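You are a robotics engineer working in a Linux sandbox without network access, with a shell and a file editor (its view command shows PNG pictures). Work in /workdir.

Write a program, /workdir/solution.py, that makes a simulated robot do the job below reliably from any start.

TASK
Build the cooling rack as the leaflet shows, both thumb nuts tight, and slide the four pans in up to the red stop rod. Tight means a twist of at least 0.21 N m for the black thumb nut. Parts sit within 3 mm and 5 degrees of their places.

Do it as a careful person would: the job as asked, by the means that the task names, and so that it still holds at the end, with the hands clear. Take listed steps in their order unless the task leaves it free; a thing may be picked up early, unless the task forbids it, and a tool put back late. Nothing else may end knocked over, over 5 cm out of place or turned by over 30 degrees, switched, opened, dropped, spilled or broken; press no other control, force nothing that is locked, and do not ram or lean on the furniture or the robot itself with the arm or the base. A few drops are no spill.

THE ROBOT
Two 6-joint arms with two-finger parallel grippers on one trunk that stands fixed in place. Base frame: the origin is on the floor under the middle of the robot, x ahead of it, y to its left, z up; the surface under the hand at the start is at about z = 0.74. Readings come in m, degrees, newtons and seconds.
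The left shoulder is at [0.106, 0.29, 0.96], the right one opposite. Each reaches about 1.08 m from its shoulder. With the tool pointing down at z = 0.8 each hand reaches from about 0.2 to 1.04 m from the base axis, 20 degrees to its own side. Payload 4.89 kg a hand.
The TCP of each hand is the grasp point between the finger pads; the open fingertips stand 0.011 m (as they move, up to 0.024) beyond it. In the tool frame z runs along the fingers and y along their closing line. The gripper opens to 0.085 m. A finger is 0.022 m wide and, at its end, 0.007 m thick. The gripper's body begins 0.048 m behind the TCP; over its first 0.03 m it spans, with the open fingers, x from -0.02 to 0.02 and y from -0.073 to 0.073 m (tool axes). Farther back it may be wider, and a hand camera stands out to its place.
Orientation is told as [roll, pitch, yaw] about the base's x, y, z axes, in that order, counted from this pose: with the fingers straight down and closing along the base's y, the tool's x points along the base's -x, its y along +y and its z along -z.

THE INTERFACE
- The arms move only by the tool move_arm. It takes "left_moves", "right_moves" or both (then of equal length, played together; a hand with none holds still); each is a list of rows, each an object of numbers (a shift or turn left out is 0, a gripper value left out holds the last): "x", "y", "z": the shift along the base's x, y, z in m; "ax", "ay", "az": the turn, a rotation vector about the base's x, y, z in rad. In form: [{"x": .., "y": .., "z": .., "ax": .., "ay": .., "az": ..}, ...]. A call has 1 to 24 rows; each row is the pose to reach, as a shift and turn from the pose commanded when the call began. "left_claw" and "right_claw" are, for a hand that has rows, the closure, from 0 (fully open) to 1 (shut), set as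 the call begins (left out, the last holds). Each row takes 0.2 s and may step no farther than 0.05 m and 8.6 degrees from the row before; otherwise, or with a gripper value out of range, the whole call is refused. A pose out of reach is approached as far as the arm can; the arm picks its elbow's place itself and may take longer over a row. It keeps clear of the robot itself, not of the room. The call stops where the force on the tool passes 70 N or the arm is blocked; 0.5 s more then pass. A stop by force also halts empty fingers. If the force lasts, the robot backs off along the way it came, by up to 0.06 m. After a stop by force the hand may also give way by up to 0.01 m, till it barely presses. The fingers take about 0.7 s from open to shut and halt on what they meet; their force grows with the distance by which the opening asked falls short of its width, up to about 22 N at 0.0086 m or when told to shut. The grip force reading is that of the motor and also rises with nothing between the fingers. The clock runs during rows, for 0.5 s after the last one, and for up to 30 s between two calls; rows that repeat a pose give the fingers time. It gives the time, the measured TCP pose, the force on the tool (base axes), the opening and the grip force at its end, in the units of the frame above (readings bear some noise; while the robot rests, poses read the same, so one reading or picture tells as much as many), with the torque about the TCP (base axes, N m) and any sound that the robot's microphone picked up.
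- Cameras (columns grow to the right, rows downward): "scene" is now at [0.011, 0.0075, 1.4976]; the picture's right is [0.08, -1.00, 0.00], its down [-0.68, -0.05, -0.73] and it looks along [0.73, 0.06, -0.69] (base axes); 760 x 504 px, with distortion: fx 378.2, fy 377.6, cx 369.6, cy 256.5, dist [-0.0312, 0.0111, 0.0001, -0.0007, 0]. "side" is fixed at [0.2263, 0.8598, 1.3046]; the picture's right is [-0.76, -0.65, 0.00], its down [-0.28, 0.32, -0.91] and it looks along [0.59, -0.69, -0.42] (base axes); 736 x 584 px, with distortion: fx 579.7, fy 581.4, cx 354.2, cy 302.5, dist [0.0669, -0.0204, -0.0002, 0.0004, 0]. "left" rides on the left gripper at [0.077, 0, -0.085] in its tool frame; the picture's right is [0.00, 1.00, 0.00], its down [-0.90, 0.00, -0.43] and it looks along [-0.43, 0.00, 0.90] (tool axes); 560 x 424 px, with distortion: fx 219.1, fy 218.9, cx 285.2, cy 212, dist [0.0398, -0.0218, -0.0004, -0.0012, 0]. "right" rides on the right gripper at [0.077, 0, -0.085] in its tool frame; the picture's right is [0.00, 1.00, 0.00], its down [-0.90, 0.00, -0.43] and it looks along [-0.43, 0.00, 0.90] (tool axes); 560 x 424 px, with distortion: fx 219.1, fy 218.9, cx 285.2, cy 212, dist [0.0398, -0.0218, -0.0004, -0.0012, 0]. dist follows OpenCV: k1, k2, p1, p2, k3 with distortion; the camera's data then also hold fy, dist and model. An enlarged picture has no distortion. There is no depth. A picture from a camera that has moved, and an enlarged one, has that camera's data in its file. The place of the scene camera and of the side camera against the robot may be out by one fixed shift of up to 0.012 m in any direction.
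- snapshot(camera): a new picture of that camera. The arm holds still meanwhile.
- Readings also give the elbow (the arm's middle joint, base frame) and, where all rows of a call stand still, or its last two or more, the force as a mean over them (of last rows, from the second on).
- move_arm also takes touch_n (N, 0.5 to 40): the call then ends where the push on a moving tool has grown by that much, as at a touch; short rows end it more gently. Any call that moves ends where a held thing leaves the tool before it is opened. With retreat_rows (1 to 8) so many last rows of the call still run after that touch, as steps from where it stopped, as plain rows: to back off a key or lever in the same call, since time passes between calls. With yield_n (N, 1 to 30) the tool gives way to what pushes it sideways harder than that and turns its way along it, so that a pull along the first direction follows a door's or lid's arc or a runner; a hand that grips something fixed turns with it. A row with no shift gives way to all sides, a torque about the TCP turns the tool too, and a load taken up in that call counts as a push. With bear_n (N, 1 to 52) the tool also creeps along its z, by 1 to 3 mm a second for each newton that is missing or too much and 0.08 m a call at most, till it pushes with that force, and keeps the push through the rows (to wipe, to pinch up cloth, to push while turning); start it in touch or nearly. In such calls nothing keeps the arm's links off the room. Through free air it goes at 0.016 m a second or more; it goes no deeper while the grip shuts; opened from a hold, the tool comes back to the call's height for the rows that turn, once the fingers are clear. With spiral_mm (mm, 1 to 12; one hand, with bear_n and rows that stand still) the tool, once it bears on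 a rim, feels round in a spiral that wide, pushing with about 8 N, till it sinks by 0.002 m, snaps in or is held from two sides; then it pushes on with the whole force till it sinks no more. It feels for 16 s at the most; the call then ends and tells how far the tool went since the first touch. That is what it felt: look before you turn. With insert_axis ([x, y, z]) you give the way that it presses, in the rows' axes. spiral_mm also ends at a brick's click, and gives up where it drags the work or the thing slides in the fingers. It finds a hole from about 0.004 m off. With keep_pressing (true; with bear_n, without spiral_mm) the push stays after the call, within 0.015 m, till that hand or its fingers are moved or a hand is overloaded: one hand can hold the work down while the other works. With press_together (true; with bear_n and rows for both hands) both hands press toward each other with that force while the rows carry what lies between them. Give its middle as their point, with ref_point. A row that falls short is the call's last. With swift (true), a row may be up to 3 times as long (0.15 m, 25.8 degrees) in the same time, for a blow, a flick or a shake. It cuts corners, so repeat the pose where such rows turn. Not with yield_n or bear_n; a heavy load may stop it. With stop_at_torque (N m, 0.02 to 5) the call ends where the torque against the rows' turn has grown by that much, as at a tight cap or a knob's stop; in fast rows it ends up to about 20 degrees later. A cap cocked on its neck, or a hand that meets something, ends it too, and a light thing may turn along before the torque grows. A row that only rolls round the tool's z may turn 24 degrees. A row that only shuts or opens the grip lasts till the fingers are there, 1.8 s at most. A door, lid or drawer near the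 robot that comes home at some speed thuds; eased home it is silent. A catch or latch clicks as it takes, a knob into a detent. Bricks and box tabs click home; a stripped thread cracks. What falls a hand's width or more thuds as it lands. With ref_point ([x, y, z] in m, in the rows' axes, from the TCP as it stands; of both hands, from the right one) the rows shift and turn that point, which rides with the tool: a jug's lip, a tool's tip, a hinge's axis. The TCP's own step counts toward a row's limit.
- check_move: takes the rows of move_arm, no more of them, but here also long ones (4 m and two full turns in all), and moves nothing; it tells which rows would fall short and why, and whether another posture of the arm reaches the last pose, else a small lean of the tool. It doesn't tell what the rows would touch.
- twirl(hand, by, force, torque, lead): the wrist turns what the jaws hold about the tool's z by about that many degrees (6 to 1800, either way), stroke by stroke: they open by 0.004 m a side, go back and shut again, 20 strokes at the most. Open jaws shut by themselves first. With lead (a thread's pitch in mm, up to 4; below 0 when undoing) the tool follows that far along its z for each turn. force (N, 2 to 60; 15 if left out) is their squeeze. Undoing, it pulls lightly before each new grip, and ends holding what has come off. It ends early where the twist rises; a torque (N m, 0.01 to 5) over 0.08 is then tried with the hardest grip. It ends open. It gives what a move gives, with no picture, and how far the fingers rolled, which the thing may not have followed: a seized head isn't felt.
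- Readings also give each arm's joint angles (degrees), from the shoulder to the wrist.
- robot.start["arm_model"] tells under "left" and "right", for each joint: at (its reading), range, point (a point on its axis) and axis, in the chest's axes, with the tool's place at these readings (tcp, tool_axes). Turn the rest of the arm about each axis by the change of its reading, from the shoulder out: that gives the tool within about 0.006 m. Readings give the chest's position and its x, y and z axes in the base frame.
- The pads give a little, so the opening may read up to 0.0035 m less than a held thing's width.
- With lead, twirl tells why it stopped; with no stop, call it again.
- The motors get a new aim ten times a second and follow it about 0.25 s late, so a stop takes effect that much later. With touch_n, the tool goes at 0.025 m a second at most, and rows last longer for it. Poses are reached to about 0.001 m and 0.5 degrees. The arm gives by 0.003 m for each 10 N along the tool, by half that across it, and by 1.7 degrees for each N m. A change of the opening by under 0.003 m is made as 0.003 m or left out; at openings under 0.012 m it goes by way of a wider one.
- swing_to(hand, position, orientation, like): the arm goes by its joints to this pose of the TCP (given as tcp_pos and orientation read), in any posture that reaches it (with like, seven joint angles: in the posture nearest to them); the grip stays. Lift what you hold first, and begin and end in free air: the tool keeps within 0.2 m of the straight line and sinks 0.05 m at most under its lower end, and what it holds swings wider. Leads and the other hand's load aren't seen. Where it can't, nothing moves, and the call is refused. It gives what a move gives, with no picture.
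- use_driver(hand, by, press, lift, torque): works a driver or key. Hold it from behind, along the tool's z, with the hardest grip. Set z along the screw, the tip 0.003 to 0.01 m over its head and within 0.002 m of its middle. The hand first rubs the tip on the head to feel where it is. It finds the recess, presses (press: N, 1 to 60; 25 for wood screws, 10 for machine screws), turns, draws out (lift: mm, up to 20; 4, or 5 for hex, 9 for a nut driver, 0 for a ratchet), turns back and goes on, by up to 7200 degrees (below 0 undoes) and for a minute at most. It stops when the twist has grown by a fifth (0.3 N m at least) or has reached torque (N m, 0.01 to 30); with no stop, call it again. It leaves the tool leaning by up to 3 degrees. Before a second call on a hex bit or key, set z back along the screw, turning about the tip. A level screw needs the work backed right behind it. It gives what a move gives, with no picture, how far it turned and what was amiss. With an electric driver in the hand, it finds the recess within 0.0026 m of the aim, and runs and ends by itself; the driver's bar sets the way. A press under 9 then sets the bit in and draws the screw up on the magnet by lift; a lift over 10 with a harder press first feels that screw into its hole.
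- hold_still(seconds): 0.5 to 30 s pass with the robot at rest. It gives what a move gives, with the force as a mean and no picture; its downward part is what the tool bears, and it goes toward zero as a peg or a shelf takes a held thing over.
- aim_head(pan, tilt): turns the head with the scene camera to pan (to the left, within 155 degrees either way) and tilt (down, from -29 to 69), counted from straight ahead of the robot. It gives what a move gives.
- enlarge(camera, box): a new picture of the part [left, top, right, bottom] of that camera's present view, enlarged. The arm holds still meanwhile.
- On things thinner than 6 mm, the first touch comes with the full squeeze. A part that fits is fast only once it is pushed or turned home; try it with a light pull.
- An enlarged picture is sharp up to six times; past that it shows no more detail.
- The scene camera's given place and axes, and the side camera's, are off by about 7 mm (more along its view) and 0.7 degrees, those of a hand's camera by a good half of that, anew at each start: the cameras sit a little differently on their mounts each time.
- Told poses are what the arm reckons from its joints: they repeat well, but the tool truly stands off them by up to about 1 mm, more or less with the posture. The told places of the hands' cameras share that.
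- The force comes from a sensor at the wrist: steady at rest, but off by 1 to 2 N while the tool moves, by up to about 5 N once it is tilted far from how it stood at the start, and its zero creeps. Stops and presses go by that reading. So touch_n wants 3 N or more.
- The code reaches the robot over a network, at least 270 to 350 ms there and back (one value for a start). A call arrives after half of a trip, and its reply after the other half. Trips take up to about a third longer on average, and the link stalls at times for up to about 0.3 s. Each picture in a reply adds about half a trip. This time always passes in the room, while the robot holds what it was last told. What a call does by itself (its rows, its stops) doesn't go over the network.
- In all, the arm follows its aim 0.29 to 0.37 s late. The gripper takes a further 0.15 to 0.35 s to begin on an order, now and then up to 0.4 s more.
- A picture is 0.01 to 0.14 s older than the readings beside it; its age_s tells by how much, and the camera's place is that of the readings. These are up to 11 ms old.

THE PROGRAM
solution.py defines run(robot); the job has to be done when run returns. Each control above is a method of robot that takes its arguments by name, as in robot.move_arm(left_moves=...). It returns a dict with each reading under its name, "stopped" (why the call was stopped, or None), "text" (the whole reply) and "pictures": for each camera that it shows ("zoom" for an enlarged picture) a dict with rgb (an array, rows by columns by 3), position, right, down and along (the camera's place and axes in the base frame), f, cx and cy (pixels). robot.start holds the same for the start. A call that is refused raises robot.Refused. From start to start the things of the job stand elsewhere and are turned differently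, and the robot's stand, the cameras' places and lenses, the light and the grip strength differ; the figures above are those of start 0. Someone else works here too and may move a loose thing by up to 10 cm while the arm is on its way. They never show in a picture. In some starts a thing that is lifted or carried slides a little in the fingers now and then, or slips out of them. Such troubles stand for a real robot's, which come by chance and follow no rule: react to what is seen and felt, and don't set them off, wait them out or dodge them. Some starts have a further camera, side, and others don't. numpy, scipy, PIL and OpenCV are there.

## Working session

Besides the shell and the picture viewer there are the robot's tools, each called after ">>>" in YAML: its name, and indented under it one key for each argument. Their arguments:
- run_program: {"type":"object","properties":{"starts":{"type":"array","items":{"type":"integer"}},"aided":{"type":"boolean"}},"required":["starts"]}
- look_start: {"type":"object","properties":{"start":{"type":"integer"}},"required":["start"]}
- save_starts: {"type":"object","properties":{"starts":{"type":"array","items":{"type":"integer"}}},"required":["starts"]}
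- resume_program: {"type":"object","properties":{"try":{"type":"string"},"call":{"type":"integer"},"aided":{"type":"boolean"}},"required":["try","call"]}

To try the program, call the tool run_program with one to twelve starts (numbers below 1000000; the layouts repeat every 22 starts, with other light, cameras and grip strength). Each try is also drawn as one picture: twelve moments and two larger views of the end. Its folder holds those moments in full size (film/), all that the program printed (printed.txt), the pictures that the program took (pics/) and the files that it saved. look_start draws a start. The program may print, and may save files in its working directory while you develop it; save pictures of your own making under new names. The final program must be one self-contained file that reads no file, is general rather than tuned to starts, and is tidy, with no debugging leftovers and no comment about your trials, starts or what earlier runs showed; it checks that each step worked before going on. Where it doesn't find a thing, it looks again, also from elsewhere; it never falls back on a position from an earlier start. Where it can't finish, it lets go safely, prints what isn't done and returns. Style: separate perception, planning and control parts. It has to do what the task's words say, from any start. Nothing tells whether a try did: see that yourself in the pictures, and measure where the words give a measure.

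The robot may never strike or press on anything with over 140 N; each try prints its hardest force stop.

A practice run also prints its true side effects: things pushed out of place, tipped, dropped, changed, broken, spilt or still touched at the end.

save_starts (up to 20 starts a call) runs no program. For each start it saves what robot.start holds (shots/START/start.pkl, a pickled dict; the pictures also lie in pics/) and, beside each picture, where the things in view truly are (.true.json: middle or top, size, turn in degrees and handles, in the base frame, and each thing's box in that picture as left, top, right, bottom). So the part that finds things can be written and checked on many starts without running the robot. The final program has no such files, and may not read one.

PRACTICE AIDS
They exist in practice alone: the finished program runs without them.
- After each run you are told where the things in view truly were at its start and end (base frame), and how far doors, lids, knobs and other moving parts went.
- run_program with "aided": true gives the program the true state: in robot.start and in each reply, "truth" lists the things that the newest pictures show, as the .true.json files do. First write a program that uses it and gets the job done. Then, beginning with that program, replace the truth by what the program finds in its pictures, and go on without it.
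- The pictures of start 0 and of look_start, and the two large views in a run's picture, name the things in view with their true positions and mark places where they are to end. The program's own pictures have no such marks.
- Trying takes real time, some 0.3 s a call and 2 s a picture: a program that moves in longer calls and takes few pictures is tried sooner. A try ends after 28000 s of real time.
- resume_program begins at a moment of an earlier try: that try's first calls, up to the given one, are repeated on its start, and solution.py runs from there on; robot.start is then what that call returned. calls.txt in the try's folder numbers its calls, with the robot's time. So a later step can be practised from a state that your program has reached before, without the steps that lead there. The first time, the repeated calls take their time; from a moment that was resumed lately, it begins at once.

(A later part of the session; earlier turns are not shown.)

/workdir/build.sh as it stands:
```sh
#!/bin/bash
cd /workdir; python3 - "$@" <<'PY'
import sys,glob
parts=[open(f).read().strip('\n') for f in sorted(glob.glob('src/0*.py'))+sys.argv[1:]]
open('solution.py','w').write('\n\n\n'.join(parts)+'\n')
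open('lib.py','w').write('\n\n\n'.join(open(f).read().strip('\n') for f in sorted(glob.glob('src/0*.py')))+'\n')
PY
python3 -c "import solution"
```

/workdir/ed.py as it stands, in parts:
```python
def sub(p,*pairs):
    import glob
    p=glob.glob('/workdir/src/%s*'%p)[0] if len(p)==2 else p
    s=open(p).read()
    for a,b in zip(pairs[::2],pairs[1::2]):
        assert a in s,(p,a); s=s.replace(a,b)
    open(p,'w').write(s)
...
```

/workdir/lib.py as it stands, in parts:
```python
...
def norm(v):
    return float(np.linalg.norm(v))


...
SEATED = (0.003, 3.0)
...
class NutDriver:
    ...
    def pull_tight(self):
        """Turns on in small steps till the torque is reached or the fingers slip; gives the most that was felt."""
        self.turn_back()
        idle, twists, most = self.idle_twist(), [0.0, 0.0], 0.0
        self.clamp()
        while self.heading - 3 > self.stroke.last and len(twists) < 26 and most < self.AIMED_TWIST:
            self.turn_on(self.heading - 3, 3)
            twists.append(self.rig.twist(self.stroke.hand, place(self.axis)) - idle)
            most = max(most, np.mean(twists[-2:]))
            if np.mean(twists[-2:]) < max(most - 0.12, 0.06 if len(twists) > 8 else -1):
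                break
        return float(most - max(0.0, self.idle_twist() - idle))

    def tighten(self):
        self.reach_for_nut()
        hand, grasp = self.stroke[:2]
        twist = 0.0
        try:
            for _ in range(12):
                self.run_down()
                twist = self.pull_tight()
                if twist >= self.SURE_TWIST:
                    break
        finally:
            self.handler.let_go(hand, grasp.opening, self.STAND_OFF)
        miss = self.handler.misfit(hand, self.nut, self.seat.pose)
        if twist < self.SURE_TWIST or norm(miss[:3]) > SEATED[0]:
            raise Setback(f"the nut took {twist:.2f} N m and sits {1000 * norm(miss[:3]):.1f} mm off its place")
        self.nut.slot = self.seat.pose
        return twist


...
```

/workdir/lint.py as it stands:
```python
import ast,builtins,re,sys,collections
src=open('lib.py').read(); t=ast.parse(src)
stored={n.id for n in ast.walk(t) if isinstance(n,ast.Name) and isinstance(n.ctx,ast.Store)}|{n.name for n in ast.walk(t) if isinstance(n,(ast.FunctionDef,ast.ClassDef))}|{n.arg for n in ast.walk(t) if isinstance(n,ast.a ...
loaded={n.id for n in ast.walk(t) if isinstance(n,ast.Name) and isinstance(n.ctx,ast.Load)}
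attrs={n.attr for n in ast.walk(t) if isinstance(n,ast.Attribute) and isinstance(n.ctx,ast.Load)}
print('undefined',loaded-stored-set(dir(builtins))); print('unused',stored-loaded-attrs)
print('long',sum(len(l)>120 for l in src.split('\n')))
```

```bash
cd /workdir && cat ed.py tr.sh mg.sh exp/trace.py; ls runs | tail -14; ls runs/023_start60 | head -20
```

```text
def sub(p,*pairs):
    import glob
    p=glob.glob('/workdir/src/%s*'%p)[0] if len(p)==2 else p
    s=open(p).read()
    for a,b in zip(pairs[::2],pairs[1::2]):
        assert a in s,(p,a); s=s.replace(a,b)
    open(p,'w').write(s)
def cut(p,a,b,new):
    import glob
    p=glob.glob('/workdir/src/%s*'%p)[0] if len(p)==2 else p
    s=open(p).read(); i=s.index(a); j=s.index(b,i+1) if b else len(s)
    open(p,'w').write(s[:i]+new+s[j:])
#!/bin/bash
# tr.sh run from to : compact trace lines
awk -v a=$2 -v b=$3 '{n=substr($1,2)+0} n>=a&&n<=b' /workdir/runs/$1/trace.txt | sed -E "s/ (left|right) joints allow[^]]*\]//g; s/ [01]\.[0-9]{2}\/[0-9]+( [01]\.[0-9]{2}\/[0-9]+){4,}//; s/array//g; s/np.float64//g; s/ +/ /g; s/,//g; s/'//g; s/ \((left|right) hand\)//" | grep -E "${4:-.}" | cut -c1-${5:-190}
for r in runs/$1*; do echo -n "${r##*start} "; grep -h "press_home" $r/trace.txt | sed -E "s/.*press_home \('(.)[a-z]*', (np\.)?(.)[a-z]*_?, 'h=([-0-9.]+)'.*/\1\3\4/" | tr '\n' ' '; echo -n " | "; grep -h pull_tight $r/trace.txt | sed -E "s/.*\((-?0\.[0-9]{1,2})[0-9]*, (np.float64\()?([0-9]+).*/\1@\3/" | tr '\n' ' '; echo; done
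import pickle, time, os, sys, traceback
np.set_printoptions(suppress=True,precision=2,linewidth=220)
RESUME=None
def setup(robot): pass
_out=open('trace.txt','w',buffering=1); _print=print
def T(*a): _print('[%d %.0fs]'%(Proxy.n,Proxy.t),*a,file=_out)
def print(*a): _print('[%d %.0fs]'%(Proxy.n,Proxy.t),*a) if not str(a[0]).endswith('in place.') else None; T('##',*a)
def mm(d): return np.concatenate([d[:3]*1000,np.degrees(d[3:])]).round(1)
class Proxy:
    n=0; t=0; truth=None
    def __init__(s,r): s.r=r; s.start=r.start; s.Refused=r.Refused
    def __getattr__(s,name):
        def f(**k):
            Proxy.n+=1
            r=getattr(s.r,name)(**k); Proxy.t=r.get('t',Proxy.t)
            if name=='move_arm':
                h='left' if 'left_moves' in k else 'right'
                extra=[l[:110] for l in r['text'].split('\n') if not l.startswith(('t:','left_','right_','chest','head','left joints','right joints'))]
                T(' mv',h[0],len(k[h+'_moves']),{a:b for a,b in k.items() if not a.startswith(h)} or '',r[h+'_tcp_pos'],r[h+'_orientation'],'F',r[h+'_force'],'M',r[h+'_moment'],'w',r[h+'_width'],r[h+'_finger_force'],*extra)
            else: Proxy.truth=r.get('truth')
            return r
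        return f
_view=Rig.view
def view(s,camera,picture):
    v=_view(s,camera,picture); v.n=Proxy.n
    os.makedirs('v',exist_ok=True)
    pickle.dump(dict(camera=camera,picture={**picture,'rgb':cv2.imencode('.png',picture['rgb'])[1]},mounts=dict(s.mounts),widths={h:s.width(h) for h in HANDS},state=state(JOB),truth=Proxy.truth),open('v/%d.pkl'%Proxy.n,'wb'))
    return v
Rig.view=view
def state(j):
    w=j.world; h=j.handler.hold
    return dict(n=Proxy.n,z=w.table_z,outline=w.table_outline,things=[(t.pose,(t.carrier if t.carrier in (None,IN_HAND) else w.things.index(t.carrier)),t.slot) for t in w.things],mounts=dict(j.rig.mounts),brackets=dict(j.rig.brackets),tools=dict(j.rig.tools),done=list(j.done),
      hold=h and (h.hand,w.things.index(h.part),h.grip,tuple(h.grasp)))
def restore(j,s):
    w=j.world; Proxy.n=s['n']; w.table_z=s['z']; w.table_outline=s['outline']
    for t,(p,c,sl) in zip(w.things,s['things']): t.pose,t.carrier,t.slot,t.seen=p,(c if c in (None,IN_HAND) else w.things[c]),sl,p is not None
    j.rig.mounts.update(s['mounts']); j.rig.brackets.update(s['brackets']); j.rig.tools.update(s['tools']); j.done=s['done']
    h=s['hold']; j.handler.hold=h and Hold(h[0],w.things[h[1]],h[2],Grasp(*h[3]))
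_fit=fit_pose; FITS=[]
def fit_pose(view,shape,guess,spread,screens=()):
    f=_fit(view,shape,guess,spread,screens); FITS.append(f); return f
def wrapm(cls,name,before=None,after=None):
    g=getattr(cls,name)
    def f(s,*a,**k):
        n=len(FITS); b=before(s,*a) if before else None
        try: r=g(s,*a,**k)
        except Setback: T(name,'raised',['%.2f/%d'%x[1:] for x in FITS[n:][-9:]]); raise
        if after: T(name,after(s,r,b,*a),' '.join('%.2f/%d'%x[1:] for x in FITS[n:][-9:]))
        return r
    setattr(cls,name,f)
wrapm(Handler,'locate',None,lambda s,r,b,h,p,g:(p.kind,None if r is None else mm(difference(g,r))))
wrapm(Handler,'regard',lambda s,*a:s.hold.grip,lambda s,r,b,*a:(s.hold.part.kind,'toolframe',mm(difference(np.eye(4),s.hold.grip@inverse(b))),(s.hold.bias*1000).round(1),'%.2f'%max(f.share for f in FITS[-11:])))
wrapm(Handler,'rack_in',None,lambda s,r,b,*a:mm(difference(s.world.base.pose,r)))
wrapm(Handler,'press_home',None,lambda s,r,b,g:(s.hold.part.kind,r,'h=%.1f'%(1000*s.height_over(g))))
wrapm(Handler,'misfit',None,lambda s,r,b,h,p,*a:(p.kind,mm(r)))
wrapm(Job,'calibrate_hand',None,lambda s,r,b,h:(h,mm(difference(np.eye(4),r)),mm(difference(np.eye(4),s.rig.mounts[h]))))
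wrapm(Job,'survey',None,lambda s,r,b,*a:' '.join(t.kind[:2]+('X' if t.pose is None else str((t.middle*1000).astype(int))) for t in s.world.things if not t.carrier))
wrapm(Planner,'next_leg',None,lambda s,r,b,*a:r and (round(r[0],1),r[1].put.hand,r[1].put.index,r[1].put.station.kind))
wrapm(NutDriver,'pull_tight',None,lambda s,r,b:(r,s.turned))
wrapm(Job,'install',lambda s,seat:(T('=====',seat.name),pickle.dump(state(s),open('v/s%d.pkl'%Proxy.n,'wb'))))
wrapm(Survey,'fit_fallen',None,lambda s,r,b,v,p,g,sg:(p.kind,len(g),(apply(r[1],p.shape.bounds.mean(axis=0))*1000).astype(int),'tilt %.0f merit %.2f'%(tilt_of(r[1]),r[0])))
def run(robot):
    global JOB
    t0=time.time(); p=Proxy(robot); os.makedirs('v',exist_ok=True)
    setup(robot)
    try:
        if RESUME:
            now=robot.start; p.start=pickle.load(open(os.path.dirname(RESUME)+'/start.pkl','rb')); JOB=Job(p); restore(JOB,pickle.load(open(RESUME,'rb')))
            JOB.rig.readings=p.hold_still(seconds=0.5); JOB.clear_view=JOB.prepare=lambda:None
        else: JOB=Job(p)
        pickle.dump(p.start,open('v/start.pkl','wb'))
        JOB.perform()
    except Exception: _print(traceback.format_exc()[-1200:])
    _print('real %.0f cpu %.0f'%(time.time()-t0,time.process_time()))
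022_start52
022_start53
023_start54
023_start55
023_start56
023_start57
023_start58
023_start59
023_start60
023_start61
023_start62
023_start63
023_start64
023_start65
calls.txt
film
film.png
pics
printed.txt
solution.py
trace.txt
v
```

```bash
cd /workdir && grep -n "misfit ('pan" runs/023_start60/trace.txt runs/023_start63/trace.txt | cut -c1-150; echo; grep -h "misfit ('nut" runs/02[23]_*/trace.txt | sed -E 's/.*array\(\[([^]]*)\].*/\1/' | awk -F, '{n=sqrt($1*$1+$2*$2+$3*$3); printf "%.1f %s %s %s\n", n,$1,$2,$3}' | sort -rn | head -8
```

```text
runs/023_start60/trace.txt:396:[356 830s] misfit ('pan', array([-12.2,  -0.6,  -0. ,   0.2,  -0.1,  -0. ])) 0.47/279 0.85/300 0.80/869 0.79/868
runs/023_start60/trace.txt:405:[364 850s] misfit ('pan', array([-0.4, -1.2, -0. ,  0.2, -0. , -0.1])) 0.80/292 0.80/292 0.81/897 0.79/897
runs/023_start60/trace.txt:428:[381 892s] misfit ('pan', array([ 0.2, -0.8,  0.1,  0.1, -0. , -0.1])) 0.89/290 0.89/290 0.77/960 0.77/960
runs/023_start60/trace.txt:449:[398 936s] misfit ('pan', array([-0.3,  0.2,  0. ,  0. ,  0.1, -0.2])) 0.87/293 0.88/292 0.83/719 0.82/719
runs/023_start60/trace.txt:487:[429 1006s] misfit ('pan', array([ 0.7, -0.3,  0.2,  0. ,  0.1, -0.1])) 0.90/209 0.90/209 0.85/405 0.84/405
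runs/023_start63/trace.txt:327:[290 680s] misfit ('pan', array([ 0.1,  0.4, -0. ,  0.1,  0.1, -0. ])) 0.95/294 0.85/946 0.84/944
runs/023_start63/trace.txt:350:[307 720s] misfit ('pan', array([-5.1, -0.1,  0.2,  0.1, -0.1,  0. ])) 0.73/294 0.90/293 0.78/966 0.79/968
runs/023_start63/trace.txt:359:[315 738s] misfit ('pan', array([ 0.4,  0.5,  0.3,  0.1, -0. , -0.2])) 0.89/289 0.90/289 0.79/967 0.78/969
runs/023_start63/trace.txt:381:[333 783s] misfit ('pan', array([ 0.4, -0.2,  0.1,  0.1,  0.1, -0.4])) 0.90/293 0.90/293 0.81/712 0.81/732
runs/023_start63/trace.txt:410:[356 835s] misfit ('pan', array([-0.3,  0.8,  0.2,  0.1, -0. , -0. ])) 0.92/211 0.81/416 0.82/419

2.2 -2.2   0.3  -0.1
2.2 -2.1   0.6   0.2
2.1 -2.    0.6   0.1
2.0 -1.9   0.7   0.1
2.0 -1.9   0.6   0.1
1.7 -1.6   0.5   0.2
1.6 -1.5   0.6   0.2
1.6 -1.5   0.5   0. 
```

```bash
cd /workdir && ./tr.sh 023_start60 340 364 . 230; echo; ./tr.sh 023_start63 296 315 . 230
```

```text
[340 793s] mv r 14 [0.631 -0.4431 1.041] [8.1 -11.3 30.0] F [0.0 0.3 0.6] M [-0.05 0.06 -0.01] w 0.041 0.1
[341 797s] mv r 13 [0.4011 -0.7595 1.0003] [-0.3 -0.1 0.3] F [0.1 -1.3 0.8] M [0.19 0.02 0.01] w 0.041 0.1
[343 797s] survey le[1179 -416 868] ba[ 919 -149 749] ho[804 316 749] pa[ 763 -395 749] pa[746 94 749] pa[983 96 749] pa[ 967 -418 749]
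[343 797s] next_leg ((0.7) right 0 seat) 
[343 797s] next_leg ((2.2) left 1 seat) 
[343 797s] next_leg ((0.7) right 0 seat) 
[344 803s] mv r 12 [0.6742 -0.3872 0.8237] [-22.7 -0.1 84.4] F [0.2 0.7 1.7] M [-0.11 0.12 0.02] w 0.0156 0.0
[345 803s] locate (pan ([-0.3 0.4 0.1 0.  -0.2 0.2])) 0.97/329
[346 808s] mv r 5 {touch_n: 6} [0.6965 -0.3883 0.769] [-22.7 -0.1 84.3] F [-0.5 0.2 2.2] M [-0.03 0.05 0.06] w 0.0156 0.0
[347 810s] mv r 1 [0.6965 -0.3882 0.7691] [-22.6 -0.1 84.8] F [0.1 1.0 2.6] M [-0.06 0.16 0.01] w 0.0035 37.6
[348 810s] regard (pan toolframe ([ 0.  -0.2 0.1 0.1 0.2 0.1]) ([ 0.4 0.3 -0.6]) 1.00) 0.99/232
[349 813s] mv r 6 [0.6962 -0.3884 0.8037] [-22.5 -0.1 84.9] F [-0.2 0.3 -0.8] M [-0.06 0.13 0.02] w 0.0035 37.0
[350 816s] mv r 9 [0.6937 -0.1495 0.8259] [-22.8 -0.1 90.2] F [-0.3 -0.5 -0.4] M [0.05 0.13 0.09] w 0.0035 37.4
[351 816s] regard (pan toolframe ([ 0.  -0.  0.5 0.3 0.  0. ]) ([ 0.4 0.3 -0.6]) 1.00) 0.97/233
[351 816s] rack_in [ 0.2 -0.3 -0.1 0. 0. -0.1] 0.65/648 0.68/650
[352 823s] mv r 12 {touch_n: 5} [0.831 -0.1494 0.8231] [-22.3 0.0 89.9] F [0.1 -0.2 3.3] M [0.02 0.02 0.01] w 0.0035 36.8 stopped in row 12: the force on the tool changed by as much as was asked; the commanded pose now 
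[353 825s] mv r 1 [0.8305 -0.1492 0.8211] [-22.3 0.0 89.9] F [-0.6 -0.1 1.8] M [-0.02 0.02 0.06] w 0.016 0.1
[354 827s] mv r 6 [0.8075 -0.1499 0.8766] [-22.3 0.0 89.9] F [-0.9 -0.3 1.3] M [0.03 -0.05 0.06] w 0.016 0.1
[355 830s] mv r 11 [0.7907 -0.1712 0.9578] [0.1 -49.8 10.1] F [-1.9 1.3 2.6] M [-0.22 0.12 -0.08] w 0.016 0.0
[356 830s] rack_in [-0.2 0.4 0. -0.1 0. -0.1] 0.80/869 0.79/868
[356 830s] misfit (pan ([-12.2 -0.6 -0.  0.2 -0.1 -0. ])) 0.47/279 0.85/300 0.80/869 0.79/868
[357 835s] mv r 11 [0.8089 -0.1497 0.874] [-22.8 -0.4 89.9] F [-0.5 -0.1 1.8] M [-0.01 0.03 0.07] w 0.016 0.1
[358 838s] mv r 5 {touch_n: 6} [0.8315 -0.1496 0.8186] [-22.8 -0.4 89.8] F [-0.6 0.2 1.9] M [-0.05 0.03 0.05] w 0.016 0.0
[359 840s] mv r 1 [0.8314 -0.1496 0.8185] [-22.7 -0.4 89.9] F [-0.5 0.2 2.2] M [-0.04 0.08 0.08] w 0.0035 36.8
[360 843s] mv r 7 {touch_n: 6} [0.8443 -0.1498 0.8188] [-22.4 -0.2 89.9] F [-1.2 0.4 1.8] M [0.08 0.05 0.04] w 0.0035 37.0
[361 844s] mv r 1 [0.8442 -0.1498 0.8188] [-22.4 -0.2 89.9] F [-1.0 0.2 1.4] M [-0.05 -0.04 0.04] w 0.016 0.0
[362 847s] mv r 6 [0.8214 -0.1494 0.8738] [-22.4 -0.2 89.9] F [-1.0 0.3 1.8] M [-0.06 -0.03 0.02] w 0.016 0.0
[363 850s] mv r 11 [0.7914 -0.1706 0.9581] [0.2 -50.1 10.0] F [-1.3 1.1 2.1] M [-0.18 0.12 -0.03] w 0.016 0.0
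[364 850s] rack_in [ 0.1 0.2 0.1 -0. 0. -0.1] 0.81/897 0.79/897
[364 850s] misfit (pan ([-0.4 -1.2 -0.  0.2 -0.  -0.1])) 0.80/292 0.80/292 0.81/897 0.79/897
[364 850s] ## The lower black pan is in place.
[364 850s] ===== lower silver pan

[296 696s] mv r 5 {touch_n: 6} [0.6071 0.1747 0.769] [-22.7 0.1 90.8] F [1.3 0.2 -0.2] M [-0.01 0.24 -0.03] w 0.0156 0.1
[297 698s] mv r 1 [0.607 0.1747 0.769] [-22.6 0.1 90.8] F [1.6 0.1 0.1] M [-0.08 0.35 -0.03] w 0.0036 36.8
[298 698s] regard (pan toolframe ([-0.2 0.  -0.1 0.  -0.1 0. ]) ([ 0.2 0.1 -0.3]) 0.99) 0.97/213
[299 701s] mv r 6 [0.6075 0.1745 0.8036] [-22.5 0.1 90.8] F [1.5 -0.1 -1.4] M [0.03 0.3 -0.02] w 0.0036 37.4
[300 703s] mv r 7 [0.643 -0.0009 0.8627] [-22.6 0.1 90.1] F [2.1 -0.4 -0.4] M [0.03 0.43 0.0] w 0.0036 36.5
[301 703s] regard (pan toolframe ([-0.1 0.1 -0.6 0.1 -0.  0. ]) ([ 0.2 0.1 -0.3]) 0.99) 0.99/213
[301 703s] rack_in [ 0.9 0.5 0.7 0. 0. -0.1] 0.67/573 0.69/574
[302 711s] mv r 12 {touch_n: 5} [0.7829 0.0002 0.8599] [-22.6 0.1 90.0] F [0.6 0.1 2.6] M [-0.04 0.36 -0.01] w 0.0036 37.3
[303 712s] mv r 7 {touch_n: 5} [0.7882 0.0003 0.8595] [-22.6 0.1 89.9] F [2.4 -0.3 0.5] M [0.01 0.32 -0.01] w 0.0036 36.9 stopped in row 6: the force on the tool changed by as much as was asked; the commanded pose now l
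[304 714s] mv r 1 [0.788 0.0004 0.8594] [-22.5 0.1 90.0] F [1.9 -0.3 -0.4] M [0.06 0.3 0.01] w 0.0161 0.0
[305 716s] mv r 6 [0.7652 0.0003 0.915] [-22.5 0.1 90.0] F [1.9 -0.2 -0.7] M [0.03 0.27 -0.02] w 0.0161 0.0
[306 720s] mv r 11 [0.7412 -0.0214 0.9965] [-0.1 -50.0 10.1] F [2.8 -0.8 -1.0] M [0.11 0.32 0.09] w 0.0161 0.0
[307 720s] rack_in [ 1.1 0.9 0.6 -0. 0.1 -0. ] 0.78/966 0.79/968
[307 720s] misfit (pan ([-5.1 -0.1 0.2 0.1 -0.1 0. ])) 0.73/294 0.90/293 0.78/966 0.79/968
[308 724s] mv r 11 [0.7664 -0.0001 0.9128] [-22.8 0.0 89.9] F [1.8 -0.7 -0.1] M [0.12 0.28 0.02] w 0.0161 0.1
[309 727s] mv r 6 {touch_n: 6} [0.7897 -0.0003 0.8571] [-22.8 0.0 89.8] F [1.6 -0.4 0.2] M [0.07 0.29 0.02] w 0.0161 0.0
[310 729s] mv r 1 [0.7896 -0.0003 0.8573] [-22.7 0.0 89.8] F [1.5 -0.2 0.1] M [0.03 0.33 0.03] w 0.0036 37.2
[311 731s] mv r 5 {touch_n: 6} [0.7948 0.0009 0.8578] [-22.6 0.0 89.8] F [1.6 0.1 -0.3] M [0.01 0.33 0.01] w 0.0036 36.6
[312 732s] mv r 1 [0.7948 0.0009 0.8576] [-22.6 0.0 89.8] F [1.6 -0.2 -0.4] M [0.04 0.26 0.01] w 0.0161 0.1
[313 735s] mv r 6 [0.7714 0.0002 0.9124] [-22.6 0.0 89.8] F [1.5 -0.1 -0.8] M [0.03 0.23 -0.03] w 0.0161 0.0
[314 738s] mv r 11 [0.7412 -0.0218 0.9959] [0.2 -50.2 9.9] F [3.3 -0.4 -0.9] M [0.1 0.39 0.08] w 0.0161 0.1
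[315 738s] rack_in [ 1.2 0.9 0.7 -0.1 0.1 -0. ] 0.79/967 0.78/969
[315 738s] misfit (pan ([ 0.4 0.5 0.3 0.1 -0.  -0.2])) 0.89/289 0.90/289 0.79/967 0.78/969
[315 738s] ## The lower silver pan is in place.
[315 738s] ===== upper black pan
```

```bash
cd /workdir && diff -rq src keep/src023; python3 - <<'E'
from ed import *
sub('07',
'''            if np.mean(twists[-2:]) < max(most - 0.12, 0.06 if len(twists) > 8 else -1):
                break
''',
'''            slipping = most >= self.SURE_TWIST and np.mean(twists[-2:]) < most - 0.12
            if slipping or (len(twists) > 8 and most < 0.08):
                break
''',
'''        if twist < self.SURE_TWIST or norm(miss[:3]) > SEATED[0]:
''',
'''        # The stud centres a nut that has taken the torque; sideways, the picture need only show that it is on it.
        if twist < self.SURE_TWIST or abs(miss[2]) > SEATED[0] or norm(miss[:2]) > 0.005:
''')
E
./build.sh exp/trace.py && python lint.py; diff -r src keep/src023
```

```text
undefined set()
unused {'_', '__init__'}
long 0
diff -r src/07_skills.py keep/src023/07_skills.py
438,439c438
<             slipping = most >= self.SURE_TWIST and np.mean(twists[-2:]) < most - 0.12
<             if slipping or (len(twists) > 8 and most < 0.08):
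---
>             if np.mean(twists[-2:]) < max(most - 0.12, 0.06 if len(twists) > 8 else -1):
456,457c455
<         # The stud centres a nut that has taken the torque; sideways, the picture need only show that it is on it.
<         if twist < self.SURE_TWIST or abs(miss[2]) > SEATED[0] or norm(miss[:2]) > 0.005:
---
>         if twist < self.SURE_TWIST or norm(miss[:3]) > SEATED[0]:
```

>>> run_program:
  starts: [66,67,68,69,70,71,72,73,74,75,76,77]

```text
start 66: the program ran to its end; ended at 899 s after 385 calls; force stops 0; side effects: none; picture: runs/024_start66/film.png
truly, at the start (base frame, m): side frame middle [0.91, 0.541, 0.857], turned -113.0 degrees; side frame middle [0.886, 0.485, 0.857], turned -113.0 degrees; red stop rod middle [0.788, 0.561, 0.838], turned -23.0 degrees; wooden top bar middle [0.796, -0.344, 0.754], turned -2.0 degrees; black bun pan middle [0.697, -0.132, 0.75], turned -84.0 degrees; silver bun pan middle [0.859, -0.212, 0.75], turned -94.0 degrees; black bun pan middle [0.936, 0.291, 0.75], turned -87.0 degrees; silver bun pan middle [0.74, 0.315, 0.75], turned -95.0 degrees; black thumb nut middle [0.887, -0.474, 0.747], turned 11.0 degrees; black thumb nut middle [0.791, -0.414, 0.747], turned 110.0 degrees
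truly, at the end (base frame, m): side frame middle [0.86, 0.144, 0.855], turned -91.0 degrees; side frame middle [0.859, -0.044, 0.855], turned 90.0 degrees; red stop rod middle [0.933, 0.05, 0.836], turned -43.0 degrees; wooden top bar middle [0.859, 0.051, 0.959], turned 90.0 degrees; black bun pan middle [0.86, 0.051, 0.8], turned -90.0 degrees; silver bun pan middle [0.861, 0.05, 0.838], turned -90.0 degrees; black bun pan middle [0.861, 0.051, 0.876], turned -90.0 degrees; silver bun pan middle [0.861, 0.052, 0.914], turned -90.0 degrees; black thumb nut middle [0.86, 0.15, 0.96], turned 37.0 degrees; black thumb nut middle [0.859, -0.05, 0.96], turned 124.0 degrees
[97 233s] Trying again: the bar no longer lies as it was seen.
[227 540s] The right thumb nut is tight at 0.29 N m.
[308 720s] The left thumb nut is tight at 0.34 N m.
[385 898s] The rack is built and the four pans are in.
real 1250 cpu 46

start 67: the program ran to its end; ended at 906 s after 381 calls; force stops 0; side effects: none; picture: runs/024_start67/film.png
truly, at the start (base frame, m): side frame middle [0.854, 0.327, 0.857], turned -92.0 degrees; side frame middle [0.852, 0.267, 0.857], turned -92.0 degrees; red stop rod middle [0.733, 0.303, 0.838], turned -2.0 degrees; wooden top bar middle [0.879, -0.644, 0.754], turned 21.0 degrees; black bun pan middle [0.695, -0.318, 0.75], turned -95.0 degrees; silver bun pan middle [0.944, -0.419, 0.75], turned -115.0 degrees; black bun pan middle [0.968, 0.121, 0.75], turned -14.0 degrees; silver bun pan middle [0.691, 0.113, 0.75], turned -96.0 degrees; black thumb nut middle [0.808, -0.389, 0.747], turned 84.0 degrees; black thumb nut middle [0.764, -0.501, 0.747], turned 162.0 degrees; wooden frame holder middle [0.818, 0.299,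 0.751], turned -92.0 degrees; blue rack base middle [0.87, -0.15, 0.75], turned -90.0 degrees
truly, at the end (base frame, m): side frame middle [0.86, -0.056, 0.855], turned -90.0 degrees; side frame middle [0.86, -0.244, 0.855], turned 90.0 degrees; red stop rod middle [0.933, -0.15, 0.836], turned -44.0 degrees; wooden top bar middle [0.86, -0.15, 0.959], turned 91.0 degrees; black bun pan middle [0.861, -0.15, 0.8], turned -90.0 degrees; silver bun pan middle [0.862, -0.15, 0.838], turned -90.0 degrees; black bun pan middle [0.861, -0.149, 0.876], turned -90.0 degrees; silver bun pan middle [0.861, -0.151, 0.914], turned -90.0 degrees; black thumb nut middle [0.86, -0.25, 0.96], turned 179.0 degrees; black thumb nut middle [0.86, -0.05, 0.96], turned 175.0 degrees
[187 448s] The right thumb nut is tight at 0.30 N m.
[296 698s] The left thumb nut is tight at 0.34 N m.
[381 905s] The rack is built and the four pans are in.
real 1230 cpu 44

start 68: the program ran to its end; ended at 836 s after 363 calls; force stops 0; side effects: none; picture: runs/024_start68/film.png
truly, at the start (base frame, m): side frame middle [0.902, 0.512, 0.857], turned -65.0 degrees; side frame middle [0.928, 0.458, 0.857], turned -65.0 degrees; red stop rod middle [0.806, 0.435, 0.838], turned 25.0 degrees; wooden top bar middle [0.912, -0.475, 0.754], turned -12.0 degrees; black bun pan middle [0.695, -0.211, 0.75], turned 97.0 degrees; silver bun pan middle [0.912, -0.247, 0.75], turned -168.0 degrees; black bun pan middle [0.996, 0.236, 0.75], turned 175.0 degrees; silver bun pan middle [0.729, 0.247, 0.75], turned -76.0 degrees; black thumb nut middle [0.903, -0.555, 0.747], turned 148.0 degrees; black thumb nut middle [0.656, -0.416, 0.747], turned -179.0 degrees
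truly, at the end (base frame, m): side frame middle [0.86, 0.094, 0.855], turned -90.0 degrees; side frame middle [0.86, -0.094, 0.855], turned 90.0 degrees; red stop rod middle [0.933, 0.0, 0.836], turned 13.0 degrees; wooden top bar middle [0.86, 0.0, 0.959], turned 90.0 degrees; black bun pan middle [0.861, 0.001, 0.8], turned 90.0 degrees; silver bun pan middle [0.862, 0.001, 0.914], turned 90.0 degrees; black bun pan middle [0.861, 0.001, 0.876], turned 90.0 degrees; silver bun pan middle [0.861, 0.0, 0.838], turned -90.0 degrees; black thumb nut middle [0.86, 0.1, 0.96], turned 167.0 degrees; black thumb nut middle [0.86, -0.1, 0.96], turned -159.0 degrees
[189 442s] The right thumb nut is tight at 0.35 N m.
[271 624s] The left thumb nut is tight at 0.37 N m.
[363 834s] The rack is built and the four pans are in.
real 1147 cpu 44

start 69: the program ran to its end; ended at 817 s after 340 calls; force stops 0; side effects: none; picture: runs/024_start69/film.png
truly, at the start (base frame, m): side frame middle [0.927, 0.473, 0.857], turned -94.0 degrees; side frame middle [0.923, 0.413, 0.857], turned -94.0 degrees; red stop rod middle [0.805, 0.451, 0.838], turned -4.0 degrees; wooden top bar middle [0.774, -0.315, 0.754], turned 90.0 degrees; black bun pan middle [0.681, -0.183, 0.75], turned -90.0 degrees; silver bun pan middle [0.901, -0.248, 0.75], turned -103.0 degrees; black bun pan middle [0.906, 0.243, 0.75], turned -97.0 degrees; silver bun pan middle [0.711, 0.261, 0.75], turned -107.0 degrees; black thumb nut middle [0.65, -0.333, 0.747], turned 126.0 degrees; black thumb nut middle [0.718, -0.466, 0.747], turned 75.0 degrees
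truly, at the end (base frame, m): side frame middle [0.86, 0.094, 0.855], turned -90.0 degrees; side frame middle [0.86, -0.094, 0.855], turned 90.0 degrees; red stop rod middle [0.933, 0.0, 0.836], turned -13.0 degrees; wooden top bar middle [0.86, 0.001, 0.959], turned -90.0 degrees; black bun pan middle [0.86, 0.001, 0.8], turned -90.0 degrees; silver bun pan middle [0.861, 0.0, 0.838], turned -90.0 degrees; black bun pan middle [0.861, 0.0, 0.876], turned -90.0 degrees; silver bun pan middle [0.861, 0.001, 0.914], turned 90.0 degrees; black thumb nut middle [0.86, -0.1, 0.96], turned 123.0 degrees; black thumb nut middle [0.86, 0.1, 0.96], turned 102.0 degrees
[184 442s] The right thumb nut is tight at 0.35 N m.
[259 616s] The left thumb nut is tight at 0.36 N m.
[340 816s] The rack is built and the four pans are in.
real 1098 cpu 46

start 70: the program ran to its end; ended at 286 s after 120 calls; force stops 0; side effects: none; picture: runs/024_start70/film.png
truly, at the start (base frame, m): side frame middle [0.927, 0.402, 0.857], turned -100.0 degrees; side frame middle [0.917, 0.343, 0.857], turned -100.0 degrees; red stop rod middle [0.804, 0.394, 0.838], turned -10.0 degrees; wooden top bar middle [0.718, -0.653, 0.754], turned -165.0 degrees; black bun pan middle [0.701, -0.399, 0.75], turned -97.0 degrees; silver bun pan middle [0.908, -0.414, 0.75], turned -27.0 degrees; black bun pan middle [0.933, 0.163, 0.75], turned -100.0 degrees; silver bun pan middle [0.69, 0.124, 0.75], turned -93.0 degrees; black thumb nut middle [0.724, -0.565, 0.747], turned 63.0 degrees; black thumb nut middle [0.919, -0.639, 0.747], turned 135.0 degrees
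truly, at the end (base frame, m): side frame middle [0.86, -0.006, 0.855], turned -90.0 degrees; side frame middle [0.86, -0.194, 0.855], turned 90.0 degrees; red stop rod middle [0.933, -0.1, 0.836], turned -14.0 degrees; wooden top bar middle [0.718, -0.653, 0.754], turned -165.0 degrees; black bun pan middle [0.701, -0.399, 0.75], turned -97.0 degrees; silver bun pan middle [0.908, -0.414, 0.75], turned -27.0 degrees; black bun pan middle [0.933, 0.163, 0.75], turned -100.0 degrees; silver bun pan middle [0.69, 0.124, 0.75], turned -93.0 degrees; black thumb nut middle [0.724, -0.565, 0.747], turned 63.0 degrees; black thumb nut middle [0.919, -0.639, 0.747], turned 135.0 degrees
[106 245s] Trying again: no way was found to bring the bar to its place.
[108 245s] Trying again: no way was found to bring the bar to its place.
[110 245s] Trying again: no way was found to bring the bar to its place.
[112 245s] Trying again: no way was found to bring the bar to its place.
[114 245s] Trying again: no way was found to bring the bar to its place.
[116 245s] Trying again: no way was found to bring the bar to its place.
[118 245s] Trying again: no way was found to bring the bar to its place.
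[120 245s] Giving up: no way was found to bring the bar to its place. Not done: top bar, right thumb nut, left thumb nut, lower black pan, lower silver pan, upper black pan, upper silver pan.
real 424 cpu 72

start 71: the program ran to its end; ended at 913 s after 388 calls; force stops 0; side effects: none; picture: runs/024_start71/film.png
truly, at the start (base frame, m): side frame middle [0.942, 0.426, 0.857], turned -87.0 degrees; side frame middle [0.946, 0.366, 0.857], turned -87.0 degrees; red stop rod middle [0.824, 0.391, 0.838], turned 3.0 degrees; wooden top bar middle [0.735, -0.437, 0.754], turned -177.0 degrees; black bun pan middle [0.687, -0.304, 0.75], turned -90.0 degrees; silver bun pan middle [0.896, -0.326, 0.75], turned -2.0 degrees; black bun pan middle [1.024, 0.185, 0.75], turned 163.0 degrees; silver bun pan middle [0.704, 0.192, 0.75], turned -99.0 degrees; black thumb nut middle [0.953, -0.468, 0.747], turned -159.0 degrees; black thumb nut middle [0.712, -0.515, 0.747], turned -26.0 degrees
truly, at the end (base frame, m): side frame middle [0.86, 0.044, 0.855], turned -90.0 degrees; side frame middle [0.86, -0.144, 0.855], turned 90.0 degrees; red stop rod middle [0.933, -0.05, 0.836], turned 4.0 degrees; wooden top bar middle [0.859, -0.049, 0.959], turned -90.0 degrees; black bun pan middle [0.862, -0.05, 0.8], turned -90.0 degrees; silver bun pan middle [0.86, -0.05, 0.914], turned -90.0 degrees; black bun pan middle [0.861, -0.05, 0.876], turned 90.0 degrees; silver bun pan middle [0.861, -0.051, 0.838], turned -90.0 degrees; black thumb nut middle [0.86, -0.15, 0.96], turned -146.0 degrees; black thumb nut middle [0.86, 0.05, 0.96], turned 1.0 degrees
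[183 425s] The right thumb nut is tight at 0.35 N m.
[289 678s] The left thumb nut is tight at 0.36 N m.
[329 775s] Trying again: the pan no longer lies as it was seen.
[388 912s] The rack is built and the four pans are in.
real 1241 cpu 42

start 72: the program ran to its end; ended at 1058 s after 437 calls; force stops 0; side effects: none; picture: runs/024_start72/film.png
truly, at the start (base frame, m): side frame middle [0.878, 0.516, 0.857], turned -93.0 degrees; side frame middle [0.875, 0.456, 0.857], turned -93.0 degrees; red stop rod middle [0.756, 0.493, 0.838], turned -3.0 degrees; wooden top bar middle [0.796, -0.362, 0.754], turned -176.0 degrees; black bun pan middle [0.706, -0.198, 0.75], turned 88.0 degrees; silver bun pan middle [0.879, -0.192, 0.75], turned -88.0 degrees; black bun pan middle [0.939, 0.335, 0.75], turned 176.0 degrees; silver bun pan middle [0.701, 0.303, 0.75], turned -96.0 degrees; black thumb nut middle [0.86, -0.438, 0.747], turned 170.0 degrees; black thumb nut middle [0.69, -0.449, 0.747], turned -49.0 degrees
truly, at the end (base frame, m): side frame middle [0.86, 0.144, 0.855], turned -90.0 degrees; side frame middle [0.86, -0.044, 0.855], turned 90.0 degrees; red stop rod middle [0.933, 0.05, 0.837], turned -28.0 degrees; wooden top bar middle [0.86, 0.051, 0.959], turned -90.0 degrees; black bun pan middle [0.862, 0.05, 0.8], turned 90.0 degrees; silver bun pan middle [0.862, 0.05, 0.838], turned -90.0 degrees; black bun pan middle [0.861, 0.05, 0.876], turned -90.0 degrees; silver bun pan middle [0.861, 0.05, 0.914], turned 90.0 degrees; black thumb nut middle [0.86, -0.05, 0.96], turned 160.0 degrees; black thumb nut middle [0.86, 0.15, 0.96], turned 32.0 degrees
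[104 257s] Trying again: the bar slipped out of the fingers.
[134 329s] Trying again: the nut slipped out of the fingers.
[243 585s] The right thumb nut is tight at 0.34 N m.
[255 611s] Trying again: the nut slipped out of the fingers.
[331 792s] The left thumb nut is tight at 0.34 N m.
[360 866s] Trying again: the pan slipped out of the fingers.
[372 895s] Trying again: the pan slipped out of the fingers.
[437 1057s] The rack is built and the four pans are in.
real 1373 cpu 59

start 73: the program ran to its end; ended at 933 s after 405 calls; force stops 0; side effects: none; picture: runs/024_start73/film.png
truly, at the start (base frame, m): side frame middle [0.853, 0.429, 0.857], turned -87.0 degrees; side frame middle [0.857, 0.369, 0.857], turned -87.0 degrees; red stop rod middle [0.735, 0.394, 0.838], turned 3.0 degrees; wooden top bar middle [0.879, -0.46, 0.754], turned -173.0 degrees; black bun pan middle [0.697, -0.254, 0.75], turned -94.0 degrees; silver bun pan middle [0.92, -0.304, 0.75], turned -82.0 degrees; black bun pan middle [1.015, 0.214, 0.75], turned -18.0 degrees; silver bun pan middle [0.688, 0.147, 0.75], turned -78.0 degrees; black thumb nut middle [0.942, -0.553, 0.747], turned 123.0 degrees; black thumb nut middle [0.745, -0.544, 0.747], turned 80.0 degrees
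truly, at the end (base frame, m): side frame middle [0.86, 0.044, 0.855], turned -90.0 degrees; side frame middle [0.86, -0.144, 0.855], turned 90.0 degrees; red stop rod middle [0.933, -0.05, 0.836], turned -14.0 degrees; wooden top bar middle [0.86, -0.05, 0.959], turned -89.0 degrees; black bun pan middle [0.862, -0.05, 0.8], turned -90.0 degrees; silver bun pan middle [0.861, -0.05, 0.914], turned -90.0 degrees; black bun pan middle [0.861, -0.051, 0.876], turned -90.0 degrees; silver bun pan middle [0.862, -0.05, 0.838], turned -90.0 degrees; black thumb nut middle [0.86, -0.15, 0.96], turned 140.0 degrees; black thumb nut middle [0.86, 0.05, 0.96], turned 107.0 degrees
[188 436s] The right thumb nut is tight at 0.28 N m.
[313 713s] The left thumb nut is tight at 0.36 N m.
[405 932s] The rack is built and the four pans are in.
real 1299 cpu 43

start 74: the program ran to its end; ended at 870 s after 367 calls; force stops 0; side effects: none; picture: runs/024_start74/film.png
truly, at the start (base frame, m): side frame middle [0.833, 0.399, 0.857], turned -90.0 degrees; side frame middle [0.834, 0.339, 0.857], turned -90.0 degrees; red stop rod middle [0.714, 0.369, 0.838], turned 0.0 degrees; wooden top bar middle [0.733, -0.464, 0.754], turned 171.0 degrees; black bun pan middle [0.708, -0.292, 0.75], turned -93.0 degrees; silver bun pan middle [0.869, -0.297, 0.75], turned -83.0 degrees; black bun pan middle [0.905, 0.203, 0.75], turned -88.0 degrees; silver bun pan middle [0.7, 0.199, 0.75], turned -89.0 degrees; black thumb nut middle [0.908, -0.459, 0.747], turned -71.0 degrees; black thumb nut middle [0.742, -0.574, 0.747], turned 19.0 degrees; wooden frame holder middle [0.799, 0.37, 0.751], turned -90.0 degrees
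truly, at the end (base frame, m): side frame middle [0.86, 0.044, 0.855], turned -90.0 degrees; side frame middle [0.86, -0.144, 0.855], turned 90.0 degrees; red stop rod middle [0.933, -0.05, 0.836], turned -29.0 degrees; wooden top bar middle [0.86, -0.051, 0.959], turned -89.0 degrees; black bun pan middle [0.862, -0.05, 0.8], turned -90.0 degrees; silver bun pan middle [0.862, -0.051, 0.914], turned -90.0 degrees; black bun pan middle [0.862, -0.05, 0.876], turned -90.0 degrees; silver bun pan middle [0.862, -0.049, 0.838], turned -90.0 degrees; black thumb nut middle [0.86, -0.15, 0.96], turned -59.0 degrees; black thumb nut middle [0.86, 0.05, 0.96], turned 65.0 degrees
[184 432s] The right thumb nut is tight at 0.34 N m.
[287 676s] The left thumb nut is tight at 0.33 N m.
[367 868s] The rack is built and the four pans are in.
real 1205 cpu 43

start 75: the program ran to its end; ended at 978 s after 436 calls; force stops 0; side effects: none; picture: runs/024_start75/film.png
truly, at the start (base frame, m): side frame middle [0.906, 0.371, 0.857], turned -109.0 degrees; side frame middle [0.886, 0.314, 0.857], turned -109.0 degrees; red stop rod middle [0.783, 0.382, 0.838], turned -19.0 degrees; wooden top bar middle [0.781, -0.622, 0.754], turned -176.0 degrees; black bun pan middle [0.727, -0.295, 0.75], turned -91.0 degrees; silver bun pan middle [0.915, -0.342, 0.75], turned -11.0 degrees; black bun pan middle [0.98, 0.166, 0.75], turned -7.0 degrees; silver bun pan middle [0.748, 0.125, 0.75], turned -88.0 degrees; black thumb nut middle [0.852, -0.549, 0.747], turned -120.0 degrees; black thumb nut middle [0.933, -0.496, 0.747], turned -3.0 degrees; wooden frame holder middle [0.863, 0.355, 0.751], turned -109.0 degrees
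truly, at the end (base frame, m): side frame middle [0.91, -0.006, 0.855], turned -90.0 degrees; side frame middle [0.91, -0.194, 0.855], turned 90.0 degrees; red stop rod middle [0.983, -0.1, 0.836], turned -44.0 degrees; wooden top bar middle [0.91, -0.1, 0.959], turned -89.0 degrees; black bun pan middle [0.911, -0.101, 0.8], turned -90.0 degrees; silver bun pan middle [0.911, -0.101, 0.838], turned -90.0 degrees; black bun pan middle [0.911, -0.1, 0.876], turned -90.0 degrees; silver bun pan middle [0.911, -0.1, 0.914], turned -90.0 degrees; black thumb nut middle [0.91, 0.0, 0.96], turned -96.0 degrees; black thumb nut middle [0.91, -0.2, 0.96], turned -5.0 degrees
[215 493s] The right thumb nut is tight at 0.40 N m.
[335 747s] The left thumb nut is tight at 0.36 N m.
[436 977s] The rack is built and the four pans are in.
real 1346 cpu 45

start 76: the program ran to its end; ended at 863 s after 373 calls; force stops 0; side effects: none; picture: runs/024_start76/film.png
truly, at the start (base frame, m): side frame middle [0.91, 0.42, 0.857], turned -108.0 degrees; side frame middle [0.892, 0.363, 0.857], turned -108.0 degrees; red stop rod middle [0.787, 0.429, 0.838], turned -18.0 degrees; wooden top bar middle [0.867, -0.445, 0.754], turned -10.0 degrees; black bun pan middle [0.702, -0.269, 0.75], turned -90.0 degrees; silver bun pan middle [0.891, -0.288, 0.75], turned 167.0 degrees; black bun pan middle [0.958, 0.202, 0.75], turned -94.0 degrees; silver bun pan middle [0.766, 0.194, 0.75], turned 177.0 degrees; black thumb nut middle [0.668, -0.479, 0.747], turned -118.0 degrees; black thumb nut middle [0.859, -0.525, 0.747], turned -61.0 degrees; wooden frame holder middle [0.868, 0.403, 0.751], turned -108.0 degrees; blue rack base middle [0.87, -0.05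, 0.75], turned -90.0 degrees
truly, at the end (base frame, m): side frame middle [0.86, 0.044, 0.855], turned -90.0 degrees; side frame middle [0.86, -0.144, 0.855], turned 90.0 degrees; red stop rod middle [0.933, -0.05, 0.836], turned -28.0 degrees; wooden top bar middle [0.859, -0.05, 0.959], turned 90.0 degrees; black bun pan middle [0.861, -0.05, 0.8], turned -90.0 degrees; silver bun pan middle [0.862, -0.049, 0.838], turned 90.0 degrees; black bun pan middle [0.861, -0.049, 0.876], turned -90.0 degrees; silver bun pan middle [0.861, -0.05, 0.914], turned -90.0 degrees; black thumb nut middle [0.86, 0.05, 0.96], turned -76.0 degrees; black thumb nut middle [0.86, -0.15, 0.96], turned -50.0 degrees
[102 247s] Trying again: the fingers did not close on the bar alone.
[197 450s] The right thumb nut is tight at 0.36 N m.
[301 688s] The left thumb nut is tight at 0.34 N m.
[373 862s] The rack is built and the four pans are in.
real 1187 cpu 46

start 77: the program ran to its end; ended at 813 s after 345 calls; force stops 0; side effects: none; picture: runs/024_start77/film.png
truly, at the start (base frame, m): side frame middle [0.9, 0.517, 0.857], turned -77.0 degrees; side frame middle [0.913, 0.459, 0.857], turned -77.0 degrees; red stop rod middle [0.789, 0.463, 0.838], turned 13.0 degrees; wooden top bar middle [0.825, -0.385, 0.754], turned -5.0 degrees; black bun pan middle [0.691, -0.188, 0.75], turned 87.0 degrees; silver bun pan middle [0.895, -0.244, 0.75], turned -87.0 degrees; black bun pan middle [0.95, 0.276, 0.75], turned -59.0 degrees; silver bun pan middle [0.739, 0.288, 0.75], turned -88.0 degrees; black thumb nut middle [0.864, -0.444, 0.747], turned -179.0 degrees; black thumb nut middle [0.885, -0.497, 0.747], turned -24.0 degrees
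truly, at the end (base frame, m): side frame middle [0.86, 0.094, 0.855], turned -90.0 degrees; side frame middle [0.86, -0.094, 0.855], turned 90.0 degrees; red stop rod middle [0.933, 0.0, 0.836], turned 7.0 degrees; wooden top bar middle [0.86, 0.001, 0.959], turned 90.0 degrees; black bun pan middle [0.862, 0.001, 0.8], turned 90.0 degrees; silver bun pan middle [0.86, -0.001, 0.838], turned -90.0 degrees; black bun pan middle [0.861, 0.0, 0.876], turned -90.0 degrees; silver bun pan middle [0.86, 0.0, 0.914], turned -90.0 degrees; black thumb nut middle [0.86, -0.1, 0.96], turned -116.0 degrees; black thumb nut middle [0.86, 0.1, 0.96], turned -6.0 degrees
[186 440s] The right thumb nut is tight at 0.28 N m.
[265 622s] The left thumb nut is tight at 0.37 N m.
[345 811s] The rack is built and the four pans are in.
real 1093 cpu 42
```

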